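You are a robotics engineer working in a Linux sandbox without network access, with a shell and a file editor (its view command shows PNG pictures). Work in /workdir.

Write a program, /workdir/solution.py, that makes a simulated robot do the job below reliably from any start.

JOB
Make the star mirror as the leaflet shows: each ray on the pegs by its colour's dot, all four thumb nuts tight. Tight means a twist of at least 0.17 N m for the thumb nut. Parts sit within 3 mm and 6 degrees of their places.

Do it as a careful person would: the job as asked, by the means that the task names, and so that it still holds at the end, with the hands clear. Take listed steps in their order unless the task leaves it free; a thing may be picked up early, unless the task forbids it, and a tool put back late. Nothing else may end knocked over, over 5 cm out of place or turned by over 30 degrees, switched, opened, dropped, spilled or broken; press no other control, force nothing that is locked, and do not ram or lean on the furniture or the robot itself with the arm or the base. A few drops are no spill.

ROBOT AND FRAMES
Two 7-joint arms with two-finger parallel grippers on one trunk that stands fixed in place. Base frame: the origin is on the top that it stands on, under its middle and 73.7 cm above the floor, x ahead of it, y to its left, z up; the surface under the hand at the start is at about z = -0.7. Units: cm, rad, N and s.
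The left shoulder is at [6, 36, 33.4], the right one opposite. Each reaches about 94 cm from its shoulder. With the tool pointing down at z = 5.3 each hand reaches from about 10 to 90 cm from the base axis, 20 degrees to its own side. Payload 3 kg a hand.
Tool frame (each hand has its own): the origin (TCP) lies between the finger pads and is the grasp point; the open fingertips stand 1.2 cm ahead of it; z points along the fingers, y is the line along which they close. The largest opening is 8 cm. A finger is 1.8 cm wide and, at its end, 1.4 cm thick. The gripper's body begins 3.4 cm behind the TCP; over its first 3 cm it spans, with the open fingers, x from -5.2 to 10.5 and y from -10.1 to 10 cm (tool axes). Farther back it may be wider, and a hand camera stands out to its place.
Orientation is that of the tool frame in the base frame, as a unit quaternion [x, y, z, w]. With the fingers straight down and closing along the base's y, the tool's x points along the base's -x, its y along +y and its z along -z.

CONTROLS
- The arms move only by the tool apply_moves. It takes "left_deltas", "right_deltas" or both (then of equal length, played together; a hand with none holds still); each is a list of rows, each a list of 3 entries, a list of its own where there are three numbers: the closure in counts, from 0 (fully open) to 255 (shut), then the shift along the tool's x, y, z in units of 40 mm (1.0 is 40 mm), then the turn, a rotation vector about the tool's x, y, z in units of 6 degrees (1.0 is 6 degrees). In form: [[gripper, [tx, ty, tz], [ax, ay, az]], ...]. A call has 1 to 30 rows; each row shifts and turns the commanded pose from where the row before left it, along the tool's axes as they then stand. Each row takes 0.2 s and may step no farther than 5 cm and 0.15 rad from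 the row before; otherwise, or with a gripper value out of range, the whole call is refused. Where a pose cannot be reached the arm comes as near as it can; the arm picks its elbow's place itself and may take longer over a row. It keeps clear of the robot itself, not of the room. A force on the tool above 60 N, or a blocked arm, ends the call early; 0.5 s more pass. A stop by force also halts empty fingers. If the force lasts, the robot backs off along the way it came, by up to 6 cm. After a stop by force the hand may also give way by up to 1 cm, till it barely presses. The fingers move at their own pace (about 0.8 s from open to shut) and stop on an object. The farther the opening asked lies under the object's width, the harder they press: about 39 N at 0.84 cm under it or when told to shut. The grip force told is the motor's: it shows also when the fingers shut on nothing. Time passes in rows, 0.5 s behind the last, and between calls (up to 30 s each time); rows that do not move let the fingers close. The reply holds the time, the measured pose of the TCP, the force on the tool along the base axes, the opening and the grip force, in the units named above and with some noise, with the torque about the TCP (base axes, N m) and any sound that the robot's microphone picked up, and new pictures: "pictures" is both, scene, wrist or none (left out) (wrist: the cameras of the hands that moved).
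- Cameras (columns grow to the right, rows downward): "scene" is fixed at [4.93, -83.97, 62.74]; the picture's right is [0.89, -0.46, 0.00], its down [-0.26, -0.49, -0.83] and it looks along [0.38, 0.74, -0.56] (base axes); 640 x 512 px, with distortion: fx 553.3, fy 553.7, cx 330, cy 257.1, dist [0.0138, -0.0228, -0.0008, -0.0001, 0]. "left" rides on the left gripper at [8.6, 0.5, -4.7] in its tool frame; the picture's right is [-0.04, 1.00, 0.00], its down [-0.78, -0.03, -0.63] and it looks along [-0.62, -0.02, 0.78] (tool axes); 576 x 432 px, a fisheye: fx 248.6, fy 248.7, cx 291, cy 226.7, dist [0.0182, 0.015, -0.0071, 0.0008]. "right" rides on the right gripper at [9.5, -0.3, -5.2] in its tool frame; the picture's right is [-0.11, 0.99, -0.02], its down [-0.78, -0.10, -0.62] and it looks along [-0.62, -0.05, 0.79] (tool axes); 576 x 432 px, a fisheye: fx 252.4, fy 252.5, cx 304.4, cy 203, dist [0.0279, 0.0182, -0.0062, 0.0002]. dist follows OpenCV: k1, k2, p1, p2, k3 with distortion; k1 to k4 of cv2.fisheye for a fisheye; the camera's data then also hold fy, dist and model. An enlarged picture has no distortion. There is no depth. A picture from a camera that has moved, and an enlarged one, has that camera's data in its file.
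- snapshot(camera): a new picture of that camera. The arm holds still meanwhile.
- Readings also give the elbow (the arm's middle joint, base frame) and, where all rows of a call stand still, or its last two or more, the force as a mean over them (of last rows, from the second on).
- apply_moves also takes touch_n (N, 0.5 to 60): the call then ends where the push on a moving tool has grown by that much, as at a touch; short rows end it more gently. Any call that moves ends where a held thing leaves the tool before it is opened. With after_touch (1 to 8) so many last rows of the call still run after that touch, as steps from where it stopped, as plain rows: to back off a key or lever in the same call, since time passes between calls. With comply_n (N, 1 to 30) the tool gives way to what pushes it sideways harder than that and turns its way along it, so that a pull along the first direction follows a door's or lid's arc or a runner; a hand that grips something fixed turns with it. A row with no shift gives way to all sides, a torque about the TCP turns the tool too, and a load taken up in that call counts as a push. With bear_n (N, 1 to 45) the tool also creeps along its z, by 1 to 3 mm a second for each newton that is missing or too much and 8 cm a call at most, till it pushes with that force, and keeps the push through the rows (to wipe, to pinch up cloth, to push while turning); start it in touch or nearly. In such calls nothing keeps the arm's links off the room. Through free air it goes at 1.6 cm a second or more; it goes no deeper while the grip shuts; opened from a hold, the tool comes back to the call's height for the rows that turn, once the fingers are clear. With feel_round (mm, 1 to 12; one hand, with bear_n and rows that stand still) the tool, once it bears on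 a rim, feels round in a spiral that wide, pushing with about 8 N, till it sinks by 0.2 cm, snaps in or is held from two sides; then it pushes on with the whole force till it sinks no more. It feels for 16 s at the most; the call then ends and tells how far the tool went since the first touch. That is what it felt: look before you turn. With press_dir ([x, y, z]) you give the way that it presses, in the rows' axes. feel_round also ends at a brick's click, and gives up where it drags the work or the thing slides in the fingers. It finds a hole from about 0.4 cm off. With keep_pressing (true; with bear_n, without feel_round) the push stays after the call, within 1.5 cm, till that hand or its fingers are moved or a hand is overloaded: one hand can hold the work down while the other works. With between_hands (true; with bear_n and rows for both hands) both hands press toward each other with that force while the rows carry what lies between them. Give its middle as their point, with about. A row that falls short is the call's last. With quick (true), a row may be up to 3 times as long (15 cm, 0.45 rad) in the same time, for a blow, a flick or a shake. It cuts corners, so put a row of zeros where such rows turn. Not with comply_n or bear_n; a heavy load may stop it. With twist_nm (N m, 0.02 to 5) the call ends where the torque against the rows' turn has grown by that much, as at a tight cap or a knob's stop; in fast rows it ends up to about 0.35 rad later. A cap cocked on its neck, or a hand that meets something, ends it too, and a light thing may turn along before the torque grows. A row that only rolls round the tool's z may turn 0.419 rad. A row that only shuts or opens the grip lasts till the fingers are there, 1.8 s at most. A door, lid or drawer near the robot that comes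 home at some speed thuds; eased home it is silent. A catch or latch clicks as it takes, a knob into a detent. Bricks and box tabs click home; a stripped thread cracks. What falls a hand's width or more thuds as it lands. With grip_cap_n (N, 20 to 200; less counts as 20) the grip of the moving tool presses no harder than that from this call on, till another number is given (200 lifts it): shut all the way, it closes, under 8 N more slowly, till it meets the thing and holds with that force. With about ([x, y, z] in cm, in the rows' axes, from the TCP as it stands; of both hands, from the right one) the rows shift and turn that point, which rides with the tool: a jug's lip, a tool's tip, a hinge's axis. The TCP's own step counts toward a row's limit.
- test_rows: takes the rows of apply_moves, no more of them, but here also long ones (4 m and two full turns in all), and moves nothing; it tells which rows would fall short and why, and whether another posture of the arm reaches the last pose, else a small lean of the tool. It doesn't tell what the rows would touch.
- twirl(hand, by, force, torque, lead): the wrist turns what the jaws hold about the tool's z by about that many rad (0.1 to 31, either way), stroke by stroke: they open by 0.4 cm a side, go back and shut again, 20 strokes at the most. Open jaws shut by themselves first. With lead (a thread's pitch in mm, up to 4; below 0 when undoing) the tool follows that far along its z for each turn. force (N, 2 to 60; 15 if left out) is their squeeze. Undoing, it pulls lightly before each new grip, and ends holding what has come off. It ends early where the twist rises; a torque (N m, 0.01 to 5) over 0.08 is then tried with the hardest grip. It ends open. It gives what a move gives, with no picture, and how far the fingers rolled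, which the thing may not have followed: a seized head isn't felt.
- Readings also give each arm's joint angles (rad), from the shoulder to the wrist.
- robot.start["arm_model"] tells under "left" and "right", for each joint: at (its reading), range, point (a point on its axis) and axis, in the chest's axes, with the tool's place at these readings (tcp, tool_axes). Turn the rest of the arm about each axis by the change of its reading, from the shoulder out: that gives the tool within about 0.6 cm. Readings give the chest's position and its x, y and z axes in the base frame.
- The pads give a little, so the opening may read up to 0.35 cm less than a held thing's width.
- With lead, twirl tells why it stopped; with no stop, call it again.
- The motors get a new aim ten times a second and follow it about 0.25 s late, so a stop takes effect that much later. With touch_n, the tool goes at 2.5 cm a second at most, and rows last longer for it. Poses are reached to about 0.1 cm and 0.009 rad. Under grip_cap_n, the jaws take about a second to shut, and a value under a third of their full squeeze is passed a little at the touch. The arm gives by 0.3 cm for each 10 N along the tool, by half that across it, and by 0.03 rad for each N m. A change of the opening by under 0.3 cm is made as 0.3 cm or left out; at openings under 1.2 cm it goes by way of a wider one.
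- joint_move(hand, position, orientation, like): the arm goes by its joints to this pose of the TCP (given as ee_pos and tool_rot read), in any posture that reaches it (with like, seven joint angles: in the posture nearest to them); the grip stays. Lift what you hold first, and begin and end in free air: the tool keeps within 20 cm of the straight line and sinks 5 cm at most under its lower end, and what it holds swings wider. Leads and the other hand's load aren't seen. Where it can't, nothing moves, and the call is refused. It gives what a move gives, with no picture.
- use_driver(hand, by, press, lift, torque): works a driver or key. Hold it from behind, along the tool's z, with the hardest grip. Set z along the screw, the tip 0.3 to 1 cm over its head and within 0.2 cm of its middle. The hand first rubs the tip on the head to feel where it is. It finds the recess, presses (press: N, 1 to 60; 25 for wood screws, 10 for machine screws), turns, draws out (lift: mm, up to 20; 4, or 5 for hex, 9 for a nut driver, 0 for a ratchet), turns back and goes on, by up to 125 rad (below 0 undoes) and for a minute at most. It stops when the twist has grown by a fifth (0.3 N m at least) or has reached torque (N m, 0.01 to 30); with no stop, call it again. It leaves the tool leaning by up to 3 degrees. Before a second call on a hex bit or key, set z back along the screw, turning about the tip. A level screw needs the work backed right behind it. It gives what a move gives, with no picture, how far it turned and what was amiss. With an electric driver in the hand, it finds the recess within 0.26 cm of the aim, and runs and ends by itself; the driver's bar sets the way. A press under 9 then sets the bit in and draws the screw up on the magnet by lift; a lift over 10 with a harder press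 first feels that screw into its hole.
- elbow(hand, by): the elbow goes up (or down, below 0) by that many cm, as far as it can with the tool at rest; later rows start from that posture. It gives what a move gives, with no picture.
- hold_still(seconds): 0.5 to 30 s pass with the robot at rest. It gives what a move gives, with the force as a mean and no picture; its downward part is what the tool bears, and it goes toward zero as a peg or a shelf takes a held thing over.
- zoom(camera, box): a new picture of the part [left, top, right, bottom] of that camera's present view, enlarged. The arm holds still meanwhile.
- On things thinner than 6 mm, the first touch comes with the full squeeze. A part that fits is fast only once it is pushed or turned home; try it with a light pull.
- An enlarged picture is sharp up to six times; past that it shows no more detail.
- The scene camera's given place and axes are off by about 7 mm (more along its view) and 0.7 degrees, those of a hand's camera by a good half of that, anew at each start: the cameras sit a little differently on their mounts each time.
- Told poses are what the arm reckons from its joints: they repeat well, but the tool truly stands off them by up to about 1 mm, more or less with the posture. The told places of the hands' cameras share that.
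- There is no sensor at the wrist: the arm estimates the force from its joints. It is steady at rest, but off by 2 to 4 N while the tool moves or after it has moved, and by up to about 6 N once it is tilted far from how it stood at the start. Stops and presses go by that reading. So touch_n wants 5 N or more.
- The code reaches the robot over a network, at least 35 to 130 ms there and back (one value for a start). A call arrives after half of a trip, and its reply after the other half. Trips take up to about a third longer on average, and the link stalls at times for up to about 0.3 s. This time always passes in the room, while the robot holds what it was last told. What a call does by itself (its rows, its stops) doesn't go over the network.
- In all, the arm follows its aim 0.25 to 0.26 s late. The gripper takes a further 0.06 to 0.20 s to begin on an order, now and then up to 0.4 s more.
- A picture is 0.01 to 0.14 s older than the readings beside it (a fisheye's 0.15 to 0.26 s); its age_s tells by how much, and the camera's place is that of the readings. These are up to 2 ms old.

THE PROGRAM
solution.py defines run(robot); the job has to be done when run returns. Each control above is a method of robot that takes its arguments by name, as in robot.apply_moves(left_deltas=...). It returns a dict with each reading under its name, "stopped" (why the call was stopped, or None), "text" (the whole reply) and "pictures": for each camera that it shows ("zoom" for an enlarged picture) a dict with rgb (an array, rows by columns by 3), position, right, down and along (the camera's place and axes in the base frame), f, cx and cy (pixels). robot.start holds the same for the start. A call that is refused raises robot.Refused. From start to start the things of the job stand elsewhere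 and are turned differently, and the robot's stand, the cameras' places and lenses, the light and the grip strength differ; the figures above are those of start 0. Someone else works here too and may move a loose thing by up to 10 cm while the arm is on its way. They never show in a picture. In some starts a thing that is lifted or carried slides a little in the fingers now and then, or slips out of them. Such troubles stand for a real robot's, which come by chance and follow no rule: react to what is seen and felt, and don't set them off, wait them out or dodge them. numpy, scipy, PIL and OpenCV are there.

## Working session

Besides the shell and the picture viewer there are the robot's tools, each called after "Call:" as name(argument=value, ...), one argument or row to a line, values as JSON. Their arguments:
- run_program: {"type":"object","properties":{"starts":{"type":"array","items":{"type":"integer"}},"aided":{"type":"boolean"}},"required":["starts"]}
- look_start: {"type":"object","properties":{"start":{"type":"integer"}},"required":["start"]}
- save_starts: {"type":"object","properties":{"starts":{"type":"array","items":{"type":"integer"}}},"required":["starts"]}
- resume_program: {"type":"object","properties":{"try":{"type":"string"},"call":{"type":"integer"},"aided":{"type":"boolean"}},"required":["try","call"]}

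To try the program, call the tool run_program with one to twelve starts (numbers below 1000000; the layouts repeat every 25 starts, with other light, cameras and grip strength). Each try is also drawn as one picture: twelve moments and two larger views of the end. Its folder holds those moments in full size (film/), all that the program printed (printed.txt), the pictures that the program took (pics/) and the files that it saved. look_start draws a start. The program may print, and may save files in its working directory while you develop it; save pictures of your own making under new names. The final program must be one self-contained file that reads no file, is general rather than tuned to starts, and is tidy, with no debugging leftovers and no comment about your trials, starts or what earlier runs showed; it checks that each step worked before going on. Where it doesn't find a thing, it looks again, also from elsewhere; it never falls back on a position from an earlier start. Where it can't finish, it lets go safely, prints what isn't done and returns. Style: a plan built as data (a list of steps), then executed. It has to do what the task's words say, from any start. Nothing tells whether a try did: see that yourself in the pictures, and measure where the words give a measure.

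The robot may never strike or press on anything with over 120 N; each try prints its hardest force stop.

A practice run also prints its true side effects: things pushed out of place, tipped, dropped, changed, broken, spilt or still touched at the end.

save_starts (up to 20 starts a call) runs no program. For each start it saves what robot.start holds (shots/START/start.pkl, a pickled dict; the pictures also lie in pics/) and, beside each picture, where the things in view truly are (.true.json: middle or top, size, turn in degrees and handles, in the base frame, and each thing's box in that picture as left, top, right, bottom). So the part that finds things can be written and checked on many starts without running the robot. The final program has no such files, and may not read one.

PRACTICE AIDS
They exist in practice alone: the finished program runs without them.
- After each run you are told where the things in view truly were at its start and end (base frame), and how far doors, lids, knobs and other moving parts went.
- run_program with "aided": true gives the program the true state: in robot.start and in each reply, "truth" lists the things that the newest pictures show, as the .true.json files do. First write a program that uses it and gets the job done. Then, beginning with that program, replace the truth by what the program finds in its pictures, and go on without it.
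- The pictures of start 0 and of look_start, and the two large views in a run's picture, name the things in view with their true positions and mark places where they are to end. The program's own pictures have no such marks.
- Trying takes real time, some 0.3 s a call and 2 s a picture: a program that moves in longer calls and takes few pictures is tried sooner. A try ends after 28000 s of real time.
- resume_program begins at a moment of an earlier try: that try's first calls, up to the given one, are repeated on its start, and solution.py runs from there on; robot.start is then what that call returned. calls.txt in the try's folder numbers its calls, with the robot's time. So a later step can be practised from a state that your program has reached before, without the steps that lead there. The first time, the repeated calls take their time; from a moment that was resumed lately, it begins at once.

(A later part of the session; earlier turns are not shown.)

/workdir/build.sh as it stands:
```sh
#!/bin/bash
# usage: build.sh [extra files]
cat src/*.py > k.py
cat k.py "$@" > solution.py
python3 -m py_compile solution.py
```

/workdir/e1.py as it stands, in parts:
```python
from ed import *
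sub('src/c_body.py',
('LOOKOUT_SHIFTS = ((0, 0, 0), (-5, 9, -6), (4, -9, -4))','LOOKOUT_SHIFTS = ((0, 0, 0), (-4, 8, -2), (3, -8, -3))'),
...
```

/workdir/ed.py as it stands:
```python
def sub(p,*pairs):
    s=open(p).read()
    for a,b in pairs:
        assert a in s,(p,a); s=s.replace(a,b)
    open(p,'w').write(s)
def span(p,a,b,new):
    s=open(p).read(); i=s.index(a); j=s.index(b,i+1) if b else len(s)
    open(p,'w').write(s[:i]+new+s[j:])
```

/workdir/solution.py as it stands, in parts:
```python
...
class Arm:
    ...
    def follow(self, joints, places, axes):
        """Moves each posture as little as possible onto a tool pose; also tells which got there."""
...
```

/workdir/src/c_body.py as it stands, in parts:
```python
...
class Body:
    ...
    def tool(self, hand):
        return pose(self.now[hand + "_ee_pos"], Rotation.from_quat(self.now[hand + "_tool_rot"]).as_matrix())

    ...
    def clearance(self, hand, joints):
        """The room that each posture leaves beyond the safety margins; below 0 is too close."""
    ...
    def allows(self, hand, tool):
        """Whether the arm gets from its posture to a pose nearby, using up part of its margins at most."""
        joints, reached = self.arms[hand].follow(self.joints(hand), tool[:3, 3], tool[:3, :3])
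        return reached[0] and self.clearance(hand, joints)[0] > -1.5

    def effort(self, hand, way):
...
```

```bash
cd /workdir && cat src/i_work.py
```

```text
# ---------------------------------------------------------------- handling parts

SPARE = 0.4                             # the gap between each open finger and the part
HOVER = 6.0                             # the height from which a hand comes down
LEANS = np.array([0, 10, -10, 20, -20, -25, 30, 40, 46, 51, 56]) * DEG
SEATED = np.array([0.25, 0.45, 0.25])   # the largest offsets of a part that lies on its seat
GROPES = polar(np.repeat([0, 0.08, 0.15], (2, 5, 5)), np.arange(12) * 144 * DEG)    # where a part is tried, in turn
PITCH = 0.08                            # of the studs' thread
TIGHT, AMPLE = 0.17, 0.5                # N m: the twist asked for, and one that is surely over it


def turns(folds):
    count = min(folds, 36)
    return [flat((0, 0, 0), 2 * np.pi * k / count) for k in range(count)]


def backed(tool, by):
    return tool @ pose((0, 0, -by))


def way_down(tool):
    """The pose from which a hand comes down to a tool pose, and that pose."""
    return [shifted(tool, HOVER * np.r_[-tool[:2, 2] / 2, 1]), tool]


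@dataclass
class Move:
    """How a part gets from where it lies to its seat."""
    part: Part
    hand: str
    grip: Grip
    hold: np.ndarray        # the tool's pose in the part's frame
    turn: np.ndarray        # by how much the part is turned against the seat, as its symmetry allows
    source: np.ndarray      # the tool's pose where it takes the part

    def grasp(self):
        return self.grip.levelled(self.part.frame @ self.hold)


class Fitter:
    """Carries out the steps of the plan."""

    def __init__(self, body, bench):
        self.body, self.bench = body, bench
        self.pins = pins_shape().scaled(bench.scale)
        self.carrying = None
        self.failed = []        # the moves that failed since the last part was seated

    def crowding(self, part, hand, tool, width):
        """A cost for open fingers that come near other things or near a grip that failed."""
        cost = 0
        for move in self.failed:
            off = gap(move.source, tool)
            near = 1 - norm(off[:2]) / 1.5
            cost += 4 * max(0, near - 1.2 * norm(np.cross(move.source[:3, 1], tool[:3, 1])))
            cost += 3 * max(0, near - norm(off[3:]) / 0.5) * (move.hand == hand)
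        for margin, price in ((0.1, 8), (0.5, 1)):
            x, y = np.meshgrid(np.linspace(-1, 1, 7) * (FINGER_WIDTH / 2 + margin),
                               width / 2 + np.linspace(0, 1, 7) * (SPARE + FINGER_DEPTH + margin))
            tips = apply(tool, [np.stack([x, side * y, TIP + 0 * x], -1) for side in (-1, 1)])
            for shape, frame in self.bench.solids(but=part) + [(self.pins, self.bench.board)]:
                cost += price * shape.covers(apply(inverse(frame), tips)).any()
        return cost

    def choose(self, part, seat):
        """The best hand and grip for taking a part to a seat, or None."""
        scale, target, best = self.bench.scale, self.bench.on_board(seat.frame), (np.inf, None)
        hands = sorted(HANDS, key=lambda hand: norm(part.centre - self.body.arms[hand].shoulder))
        for lean, hand, grip in itertools.product(LEANS, hands, part.kind.grips):
            cost = grip.cost + (9 + 2.5 * part.kind.shape.radius) * abs(lean) + 1.5 * hands.index(hand)
            hold, picks = grip.tool(scale, lean), []
            if cost >= best[0] or elevation(inverse(hold), self.bench.cameras[hand].mount) < 0.19:
                continue
            for turn in turns(part.kind.folds):
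                square = part.frame @ turn @ hold
                tool = grip.levelled(square)
                picks.append((15 * abs(square[2, 1]) + self.crowding(part, hand, tool, grip.width * scale)
                              + self.body.effort(hand, way_down(tool)), turn, tool))
            pick_cost, pick, source = min(picks, key=lambda p: p[0])
            if cost + pick_cost >= best[0]:
                continue
            puts = []
            for turn, tilt in itertools.product(turns(seat.folds), {0, -lean * part.kind.tipping}):
                turn = turn @ pose(abs(tilt) * part.kind.shape.radius * UP, spin(1, tilt))
                puts.append((10 * abs(tilt) + self.body.effort(hand, way_down(target @ turn @ hold)), turn))
            put_cost, put = min(puts, key=lambda p: p[0])
            if cost + pick_cost + put_cost < best[0]:
                best = cost + pick_cost + put_cost, Move(part, hand, grip, pick @ hold, put @ inverse(pick), source)
        return best[1]

    def review(self, move, within, yaw_range):
        """Looks again at a part that is about to be gripped, and tells how far it has moved."""
        moved = self.bench.revisit(move.hand, move.part, within, yaw_range)
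        if move.part.toppled or not self.body.allows(move.hand, move.grasp()):
            raise Trouble(f"the {move.part.kind.name} lies so that it needs another grip")
        return moved

    def tip_back(self, nut):
        """Pushes a nut that lies on its side over onto its foot."""
        body, bench = self.body, self.bench

        def way(side):
            x, y = -nut.frame[:2, 2]
            tool = pointing_down(nut.centre + (TIP + 0.5) * UP, np.arctan2(y, x))
            return [tool @ pose((side * x, 0, -z)) for x, z in ((0, HOVER), (2.5, 2), (2.5, 0), (0.3, 0))]

        hand = min(HANDS, key=lambda hand: body.effort(hand, way(1) + way(-1)))
        body.open_to(hand, 0.6)
        body.travel(hand, way(1) + way(-1))
        bench.revisit(hand, nut, 1.2, np.pi)
        if nut.toppled:
            bore = replace(nut.kind, shape=bore_shape().scaled(bench.scale))
            top_in_sight = fit(bore, nut.frame, bench.look(hand, nut.centre, 2), LYING / 100, (0.06,)).score > FOUND
            for tool in way(1 if top_in_sight else -1):
                if not body.allows(hand, tool) or body.slide(hand, tool, 0.3, TOUCH):
                    break
        self.release(hand)

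    def pick(self, move):
        body, bench, part, hand = self.body, self.bench, move.part, move.hand
        width = move.grip.width * bench.scale
        body.open_to(hand, width + 2 * SPARE)
        body.travel(hand, way_down(move.source))
        self.review(move, 1.2, 0.15)
        low = part.kind.shape.high[2] - move.grip.place[2] + 1.0
        for _ in range(3):
            body.settle(hand, backed(move.grasp(), low))
            if self.review(move, 0.6, 0) < 0.15:
                break
        tool = move.source = move.grasp()
        body.slide(hand, backed(body.settle(hand, backed(tool, low)), -low), 0.2, TOUCH)
        if -gap(tool, body.tool(hand))[2] > (move.grip.highest - move.grip.place[2]) * bench.scale:
            raise Trouble(f"a finger met something beside the {part.kind.name}")
        body.open_to(hand, 0, grip_cap_n=200)
        if abs(body.width(hand) - width + 0.1) > 0.3:
            raise Trouble(f"the fingers did not close on the {part.kind.name}")
        self.carry(move)
        body.slide(hand, way_down(body.aim[hand])[0], 1.1)

    def carry(self, move):
        self.carrying = move
        self.body.load[move.hand] = apply(inverse(move.hold), move.part.kind.shape.points[::10])

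    def check_hold(self, move):
        """Measures how the part sits in the fingers now."""
        body, hand, kind = self.body, move.hand, move.part.kind
        if body.width(hand) < 0.2:
            raise Trouble(f"the {kind.name} slipped out of the fingers")
        sighting = self.bench.sight(hand, kind, body.tool(hand) @ inverse(move.hold), 0.8, 0.2, tilts=(0.3, 0.6))
        if sighting.score < FOUND:
            raise Trouble(f"the {kind.name} does not sit in the fingers as it should")
        move.hold = inverse(sighting.frame) @ body.tool(hand)
        self.carry(move)

    def insert(self, move, seat):
        """Lowers a held part until the pegs or studs are through its holes."""
        body, bench, hand = self.body, self.bench, move.hand

        def goal():
            return bench.on_board(seat.frame) @ move.turn @ move.hold

        self.check_hold(move)
        body.travel(hand, way_down(goal()))
        caught = move.part.kind.caught * bench.scale
        for aside in GROPES:
            move.part.frame = body.tool(hand) @ inverse(move.hold)
            bench.refresh_board(hand)
            body.slide(hand, shifted(goal(), aside + (caught + 1.8) * UP))
            self.check_hold(move)
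            aim = body.settle(hand, shifted(goal(), aside + (caught + 1.8) * UP))
            room = body.fingertips(hand)[:, 2].min() - bench.board[2, 3] - seat.floor * bench.scale
            body.slide(hand, shifted(aim, -min(caught + 1.85, room) * UP), 0.15, TOUCH)
            if body.tool(hand)[2, 3] - goal()[2, 3] < caught:
                return
            body.slide(hand, shifted(goal(), HOVER * UP), 1.0)
        raise Trouble(f"the {move.part.kind.name} does not go onto its seat")

    def release(self, hand):
        """Opens the fingers a little, if they are shut, and lifts them clear of the work."""
        body = self.body
        if body.closure[hand] == 255:
            body.open_to(hand, body.width(hand) + 0.6)
        body.load[hand] = np.zeros((0, 3))
        with suppress(Trouble):
            body.rise(hand, self.bench.board[2, 3] + HOVER + 0.5)

    def confirm(self, hand, part, seat):
        """Looks at a part on the backboard and notes whether it lies on the seat.

        A second look, which is from farther off, tells the height less well.
        """
        self.bench.revisit(hand, part, 1.0, 0.1 * part.kind.folds)
        limits = SEATED + (seat.proud + 0.12 * (part.seat is seat)) * UP
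        part.seat = seat if (self.bench.offsets(part, seat) < limits).all() else None
        return part.seat is seat

    def filled(self, seat):
        """Whether a part lies on the seat; looks if one is known to be near it."""
        bench = self.bench
        bench.survey([bench.kit[seat.kind]])
        return any(self.confirm(bench.overlook(), part, seat) for part in bench.near(seat))

    def check(self, seat):
        if not self.filled(seat):
            raise Trouble(f"the {seat.kind} is not on its seat")

    def fit(self, seat):
        """Puts a part on the seat, unless one lies there. The part found last is taken first."""
        bench = self.bench
        if self.filled(seat):
            return
        self.body.park()
        loose = [part for part in reversed(bench.parts) if not part.seat]
        self.body.clutter = [(part.centre, part.kind.shape.radius, part.top + 0.3) for part in loose]
        loose = [part for part in loose if part.kind.name == seat.kind]
        move = next(filter(None, (self.choose(part, seat) for part in loose if not part.toppled)), None)
        if not move:
            try:
                for part in loose:
                    if part.toppled:
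                        self.tip_back(part)
            finally:
                bench.parts = [part for part in bench.parts if part not in loose]
            raise Trouble(f"no {seat.kind} lay ready to be gripped")
        self.failed.append(move)
        self.pick(move)
        self.insert(move, seat)
        self.carrying = None
        move.part.frame = shifted(bench.on_board(seat.frame) @ move.turn, seat.proud * UP)
        self.release(move.hand)
        bench.refresh_board(move.hand)
        if not self.confirm(move.hand, move.part, seat):
            raise Trouble(f"the {seat.kind} did not settle on its seat")
        self.failed.clear()

    def straddle(self, nut, seat):
        """Sets the open fingers of the better placed hand around a nut on its stud."""
        body, bench = self.body, self.bench

        def way(yaw):
            tool = pointing_down((*nut.centre[:2], bench.board[2, 3] + seat.floor * bench.scale + TIP), yaw)
            return way_down(tool) + [tool @ flat((0, 0, 0), roll) for roll in np.linspace(-0.5, np.pi + 0.5, 6)]

        body.park()
        hand, yaw = min(itertools.product(HANDS, np.arange(12) * np.pi / 6),
                        key=lambda option: body.effort(option[0], way(option[1])))
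        body.open_to(hand, 2 * (nut.kind.shape.radius + SPARE))
        body.travel(hand, way(yaw))
        bench.refresh_board(hand)
        body.slide(hand, backed(way(yaw)[1], 2))
        bench.revisit(hand, nut, 0.6, np.pi)
        body.slide(hand, backed(body.settle(hand, backed(way(yaw)[1], 2)), -2), 0.2, 2 * TOUCH)
        if norm(gap(way(yaw)[1], body.tool(hand))[:3]) > 0.25:
            raise Trouble("a finger met something beside the nut")
        return hand

    def wrench(self, hand):
        """Turns a nut by up to half a turn with the full grip, and tells whether it came tight.

        One reading of the twist is too noisy to go by. So it takes an ample mean of three,
        or one over the mark while the nut's corners pry the slipping fingers apart.
        """
        body, opening = self.body, self.body.width(hand)
        body.open_to(hand, 0, grip_cap_n=200)
        widths, twists, tight = [body.width(hand)], [0.0, 0.0], False
        while len(widths) <= 18 and not tight:
            body.roll(hand, 10 * DEG)
            widths.append(body.width(hand))
            twists.append(body.twist(hand))
            pried = widths[-1] - min(widths) > 0.08
            tight = np.mean(twists[-3:]) > AMPLE or (pried and max(twists[-3:]) > TIGHT)
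        body.open_to(hand, opening)
        body.roll(hand, -10 * DEG * (len(widths) - 1))
        return tight

    def tighten(self, seat):
        """Runs a nut down its stud with a light grip, then turns it tight."""
        body, bench = self.body, self.bench
        if not any(part.seat is seat for part in bench.parts):
            self.fit(seat)
        nut = next(part for part in bench.parts if part.seat is seat)
        hand = self.straddle(nut, seat)
        opening = body.width(hand)
        for _ in range(int(2 * (nut.frame - bench.on_board(seat.frame))[2, 3] / PITCH)):
            body.open_to(hand, 0, grip_cap_n=20)
            body.roll(hand, np.pi)
            body.open_to(hand, opening)
            body.roll(hand, -np.pi)
        tight = any(self.wrench(hand) for _ in range(4))
        self.release(hand)
        bench.refresh_board(hand)
        bench.revisit(hand, nut, 0.8, np.pi)
        if not tight or (bench.offsets(nut, seat) > SEATED).any():
            raise Trouble("the nut is not down tight on the ring")

    def set_down(self, move):
        """Lowers a held part where it was taken, or else on a free corner of the mat, or else where the hand is."""
        body, bench, hand = self.body, self.bench, move.hand
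        goals = [move.source] + [bench.board @ pose((-13, side * 13, -BOARD_HEIGHT)) @ turn @ move.hold
                                 for side in (SIDE[hand], -SIDE[hand]) for turn in turns(4)]
        body.rise(hand, bench.board[2, 3] + HOVER - 2)
        for goal in goals:
            with suppress(Trouble):
                body.travel(hand, way_down(goal))
                break
        else:
            goal = shifted(body.aim[hand], (TABLE - body.lowest(hand, body.joints(hand))[0]) * UP)
        body.slide(hand, goal, 0.3, TOUCH)

    def let_go(self):
        """Puts back what a hand still holds, and takes both hands clear of the work."""
        move = self.carrying
        if move:
            if self.body.width(move.hand) > 0.2:
                self.set_down(move)
            self.carrying = None
            self.bench.parts.remove(move.part)
        for hand in HANDS:
            self.release(hand)

    def recover(self, seats):
        """Lets go, finds what was lost sight of, and refits what was knocked off these seats.

        A part that is only tilted there waits for its second turn in the plan, as a fallen one may lie under it.
        """
        self.let_go()
        self.bench.take_stock()
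        for seat in seats:
            if not self.filled(seat) and not self.bench.near(seat):
                self.fit(seat)
```

```bash
cd /workdir && cat src/j_plan.py src/b_kin.py src/a_head.py
```

```text
# ---------------------------------------------------------------- the job

@dataclass
class Step:
    action: str             # the name of a method of Fitter
    seat: Seat
    loose: list = ()        # the seats whose parts lie loose and uncovered meanwhile
    attempts: int = 8

    def __str__(self):
        x, y = self.seat.frame[:2, 3]
        where = f" at {np.arctan2(y, x) / DEG % 360:g} degrees from the brown dot" if x or y else ""
        return f"{self.action} the {self.seat.kind}{where}"


def make_plan(colours):
    """The leaflet's steps: every other ray, the rays between them, strap, mirror, ring and nuts.

    The loose parts have a second turn before the ring covers them, in case one was upset meanwhile.
    """
    pegged = [Seat(colours[k] + " ray", flat(polar(RAY_SEAT, RAY_ANGLES[k]), RAY_ANGLES[k]))
              for k in (0, 2, 4, 6, 1, 3, 5, 7)] + [Seat("hanger strap", flat((STRAP_PEG, 0, 0)))]
    loose = pegged + [Seat("mirror", flat((0, 0, 0), np.pi / 4), 4, 0.0)]
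    over_mirror = MIRROR_HEIGHT + 0.12
    ring = Seat("clamp ring", flat((0, 0, PLY)), 4, over_mirror)
    nuts = [Seat("thumb nut", flat(polar(STUD_CIRCLE, STUD_ANGLES[k], PLY + RING_HEIGHT)), 12, over_mirror, 0.6)
            for k in (0, 2, 1, 3)]
    plan = [Step("fit", seat, loose[:k]) for k, seat in enumerate(loose)]
    plan += [Step("fit", seat, loose) for seat in loose + [ring]]
    plan += [Step(action, seat) for seat in nuts for action in ("fit", "tighten")]
    return plan + [Step("check", seat, attempts=2) for seat in pegged + nuts]


def attempt(action, attempts, recover=None):
    """Runs an action until it works, with a recovery before each new try."""
    for left in reversed(range(attempts)):
        try:
            return action()
        except Trouble as trouble:
            print(f"Trouble: {trouble}")
            if not left:
                raise
        if recover:
            attempt(recover, attempts)


def execute(plan, fitter):
    for k, step in enumerate(plan):
        action = partial(getattr(fitter, step.action), step.seat)
        try:
            attempt(action, step.attempts, partial(fitter.recover, step.loose))
        except Trouble:
            print("Not done:", *plan[k:], sep="\n  ")
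            with suppress(Trouble):
                attempt(fitter.let_go, 3)
            return
    print("The star mirror is assembled and its four nuts are tight.")


def run(robot):
    body = Body(robot)
    bench = Bench(body)
    try:
        attempt(bench.measure, 3)
        colours = attempt(bench.dot_colours, 3)
        attempt(bench.take_stock, 3)
    except Trouble:
        print("Not done: the whole assembly, since the kit could not be made out.")
    else:
        execute(make_plan(colours), Fitter(body, bench))
    try:
        attempt(body.park, 3)
    except Trouble:
        print("The hands are lifted off the work, but not parked.")
# ---------------------------------------------------------------- the arms' geometry

# Balls that cover an arm: link (7 is the tool), place in that link's frame, radius.
BALLS = np.array(
    [(0, 0, y, 0, 6.0) for y in (-7, 0, 7)]
    + [(0, 0, y, -8, 6.0) for y in (-4, 4)]
    + [(1, 0, y, z, 6.0) for y, z in ((-4, 8), (4, 8), (0, 15), (0, 22))]
    + [(3, 0, y, 0, 5.8) for y in (-5.5, 5.5)]
    + [(3, -8.25, 0, z, 5.8) for z in (6, 13, 19)]
    + [(4, 0, y, z, r) for s in (-1, 1) for y, z, r in ((7 * s, -13, 3.5), (9 * s, -7, 3.5), (7 * s, 0, 5.2))]
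    + [(5, 0, 0, 0, 5.0)]
    + [(5, -8.8, 0, z, 4.7) for z in (-3.5, 2, 7)]
    + [(7, 0, y, -5.8, 2.4) for y in np.linspace(-8, 8, 7)]
    + [(7, 0, y, -9.0, 3.1) for y in np.linspace(-7.4, 7.4, 5)]
    + [(7, -4.8, y, z, 0.5) for y in (-1.8, 0, 1.8) for z in (-4.8, -8.2)]
    + [(7, -3.1, 0, -6.5, 2.2), (7, 5, 0, -8.5, 2.0), (7, 9.8, 0, -6.0, 2.3)])
# Wider balls that the robot keeps off its own bases: on the palm, the hand's two ends and the camera.
GUARDS = np.array([(7, 0, 0, -5.8, 7.3), (7, 0, 8, -5.8, 4.3), (7, 0, -8, -5.8, 4.3), (7, 9.8, 0, -6.9, 3.2)])
LINK, PLACE = np.r_[BALLS, GUARDS][:, 0].astype(int), np.r_[BALLS, GUARDS][:, 1:4]
RADIUS, BERTH = np.r_[BALLS, 0 * GUARDS][:, 4], np.r_[0 * BALLS, GUARDS][:, 4]


class Arm:
    """Kinematics of one arm; the left one's joints count mirrored."""

    def __init__(self, model, chest):
        point, axis = np.array(model["point"]), np.array(model["axis"])
        self.shoulder = point[0] + chest
        self.sign = np.where(np.arange(7) % 2, 1, np.sign(axis[0, 2]))
        self.low, self.high = np.array(model["range"]).T
        crank = norm(point[3] - point[2])
        self.upper = np.array([crank, 0, norm(point[2] - point[1])])
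        self.fore = np.array([-crank, 0, abs((point[4] - point[3]) @ axis[4])])
        hand = np.array(model["tcp"]) - point[5]
        self.hand = np.array([-norm(np.cross(hand, axis[6])), 0, abs(hand @ axis[6])])

    def links(self, joints):
        """Axes and origins of the seven links and the tool, for rows of joint angles."""
        joints = np.atleast_2d(joints) * self.sign
        axes, origin, out = np.eye(3), np.tile(self.shoulder, (len(joints), 1)), []
        for k in range(7):
            if k in (3, 4):
                origin = origin + axes @ (self.upper if k == 3 else self.fore)
            axes = axes @ spin(1 if k % 2 else 2, joints[:, k])
            out.append((axes, origin))
        out.append((axes, origin + out[5][0] @ self.hand))
        return np.stack([a for a, _ in out], 1), np.stack([o for _, o in out], 1)

    def tool(self, joints):
        axes, origins = self.links(joints)
        return pose(origins[0, 7], axes[0, 7])

    def balls(self, joints):
        axes, origins = self.links(joints)
        return np.einsum("nbij,bj->nbi", axes[:, LINK], PLACE) + origins[:, LINK]

    def slack(self, joints):
        """How far each joint is from the nearer end of its range."""
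        return np.minimum(joints - self.low, self.high - joints)

    def postures(self, tool, step=0.04):
        """The joint angles that reach a tool pose, sampled along the last joint."""
        q7 = np.arange(self.low[6], self.high[6], step) * self.sign[6]
        axes6 = tool[:3, :3] @ spin(2, -q7)
        back = self.shoulder - tool[:3, 3] + axes6 @ self.hand
        a, b = norm(self.upper), norm(self.fore)
        bend = (norm(back) ** 2 - a * a - b * b) / (2 * a * b)
        q4 = np.arccos(np.clip(bend, -1, 1)) + np.arcsin(self.upper[0] / a) - np.arcsin(self.fore[0] / b)
        v = -(spin(1, -q4) @ self.upper + self.fore)
        u = np.einsum("nij,ni->nj", axes6, back)
        sine = -u[:, 1] / v[:, 0]
        real = (np.abs(bend) < 1) & (np.abs(sine) < 1)
        q7, q4, axes6, u, v, sine = (x[real] for x in (q7, q4, axes6, u, v, sine))
        found = []
        for q5 in (np.arcsin(sine), wrap(np.pi - np.arcsin(sine))):
            q6 = np.arctan2(v[:, 0] * np.cos(q5), v[:, 2]) - np.arctan2(u[:, 0], u[:, 2])
            q6 = wrap(q6 - 1) + 1
            m = axes6 @ spin(1, -q6) @ spin(2, -q5) @ spin(1, -q4)
            for s in (1, -1):
                q1 = np.arctan2(s * m[:, 1, 2], s * m[:, 0, 2])
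                q3 = np.arctan2(s * m[:, 2, 1], -s * m[:, 2, 0])
                q2 = s * np.arccos(np.clip(m[:, 2, 2], -1, 1))
                found.append(np.stack([q1, q2, q3, q4, q5, q6, q7], 1) * self.sign)
        found = np.concatenate(found)
        return found[self.slack(found).min(1) > 0]

    def follow(self, joints, places, axes):
        """Moves each posture as little as possible onto a tool pose; also tells which got there."""
        joints = np.array(np.atleast_2d(joints), float)
        for _ in range(7):
            link_axes, origins = self.links(joints)
            turn = Rotation.from_matrix(axes @ link_axes[:, 7].transpose(0, 2, 1)).as_rotvec()
            miss = np.c_[(places - origins[:, 7]) / 40, turn]
            about = link_axes[:, np.arange(7), :, [2, 1, 2, 1, 2, 1, 2]].transpose(1, 0, 2) * self.sign[:, None]
            rates = np.concatenate([np.cross(about, origins[:, 7:] - origins[:, :7]) / 40, about], 2)
            square = rates.transpose(0, 2, 1) @ rates + 1e-4 * np.eye(6)
            step = (rates @ np.linalg.solve(square, miss[..., None]))[..., 0]
            joints += step / np.maximum(1, np.abs(step).max(1, keepdims=True) / 0.4)
        return joints, norm(miss) < 2e-3


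"""Assembles the star mirror: rays, hanger strap, mirror, clamp ring and four thumb nuts.

Lengths are in cm and angles in rad. A pose is a 4 x 4 matrix in the base frame.
"""
import copy
import itertools
from contextlib import suppress
from dataclasses import dataclass, replace
from functools import partial, reduce

import cv2
import numpy as np
from scipy.optimize import least_squares
from scipy.spatial.transform import Rotation

HANDS = ("left", "right")
SIDE = {"left": 1, "right": -1}
UP = np.array([0.0, 0.0, 1.0])
DEG = np.pi / 180


class Trouble(Exception):
    """A step did not work out as planned."""


class Refusal(Trouble):
    """The robot refused a call, and nothing moved."""


# ---------------------------------------------------------------- poses

def spin(axis, angle):
    """Rotation matrices about a coordinate axis (0, 1, 2), for one angle or many."""
    angle = np.asarray(angle, float)
    i, j = (axis + 1) % 3, (axis + 2) % 3
    out = np.zeros(angle.shape + (3, 3))
    out[..., axis, axis] = 1
    out[..., i, i] = out[..., j, j] = np.cos(angle)
    out[..., j, i] = np.sin(angle)
    out[..., i, j] = -out[..., j, i]
    return out


def pose(place=(0, 0, 0), axes=np.eye(3)):
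    out = np.eye(4)
    out[:3, :3], out[:3, 3] = axes, place
    return out


def flat(place, yaw=0.0):
    return pose(place, spin(2, yaw))


def inverse(frame):
    return pose(-frame[:3, :3].T @ frame[:3, 3], frame[:3, :3].T)


def apply(frame, points):
    return np.asarray(points, float) @ frame[:3, :3].T + frame[:3, 3]


def shifted(frame, by):
    return pose(frame[:3, 3] + by, frame[:3, :3])


def nudge(six):
    """The pose made of a shift and a rotation vector."""
    return pose(six[:3], Rotation.from_rotvec(six[3:6]).as_matrix())


def gap(a, b):
    """The shift and rotation vector, in the axes of a, that take a to b."""
    step = inverse(a) @ b
    return np.r_[step[:3, 3], Rotation.from_matrix(step[:3, :3]).as_rotvec()]


def yaw_of(frame):
    return np.arctan2(frame[1, 0], frame[0, 0])


def tilt_of(frame):
    return np.arccos(np.clip(frame[2, 2], -1, 1))


def wrap(angle, period=2 * np.pi):
    return (angle + period / 2) % period - period / 2


def norm(vectors):
    return np.linalg.norm(vectors, axis=-1)


def unit(vectors):
    return vectors / (norm(vectors)[..., None] + 1e-12)


def polar(radius, angle, z=0.0):
    radius, angle, z = np.broadcast_arrays(radius, angle, z)
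    return np.stack([radius * np.cos(angle), radius * np.sin(angle), z], -1)


def pointing_down(place, yaw=0.0, lean=0.0):
    """A tool pose. At yaw 0 the camera is on the robot's side; a lean over 0 raises the camera."""
    return pose(place, spin(2, yaw) @ spin(1, np.pi + lean))
```

```bash
cd /workdir && python3 - <<'E'
from ed import sub
sub('src/c_body.py',('''        """Whether the arm gets from its posture to a pose nearby, using up part of its margins at most."""
        joints, reached = self.arms[hand].follow(self.joints(hand), tool[:3, 3], tool[:3, :3])
        return reached[0] and self.clearance(hand, joints)[0] > -1.5
''','''        """Whether the arm has room at a pose nearby, using up part of its margins at most."""
        joints, _ = self.arms[hand].follow(self.joints(hand), tool[:3, 3], tool[:3, :3])
        return self.clearance(hand, joints)[0] > -1.5
'''))
E
./build.sh && awk 'length>120' solution.py | head; python3 -m pyflakes solution.py 2>&1 | head; wc solution.py; cp solution.py final_v4.py; tail -30 solution.py
```

```text
python3.13: No module named pyflakes
 1738 10023 82525 solution.py


def execute(plan, fitter):
    for k, step in enumerate(plan):
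        action = partial(getattr(fitter, step.action), step.seat)
        try:
            attempt(action, step.attempts, partial(fitter.recover, step.loose))
        except Trouble:
            print("Not done:", *plan[k:], sep="\n  ")
            with suppress(Trouble):
                attempt(fitter.let_go, 3)
            return
    print("The star mirror is assembled and its four nuts are tight.")


def run(robot):
    body = Body(robot)
    bench = Bench(body)
    try:
        attempt(bench.measure, 3)
        colours = attempt(bench.dot_colours, 3)
        attempt(bench.take_stock, 3)
    except Trouble:
        print("Not done: the whole assembly, since the kit could not be made out.")
    else:
        execute(make_plan(colours), Fitter(body, bench))
    try:
        attempt(body.park, 3)
    except Trouble:
        print("The hands are lifted off the work, but not parked.")
```

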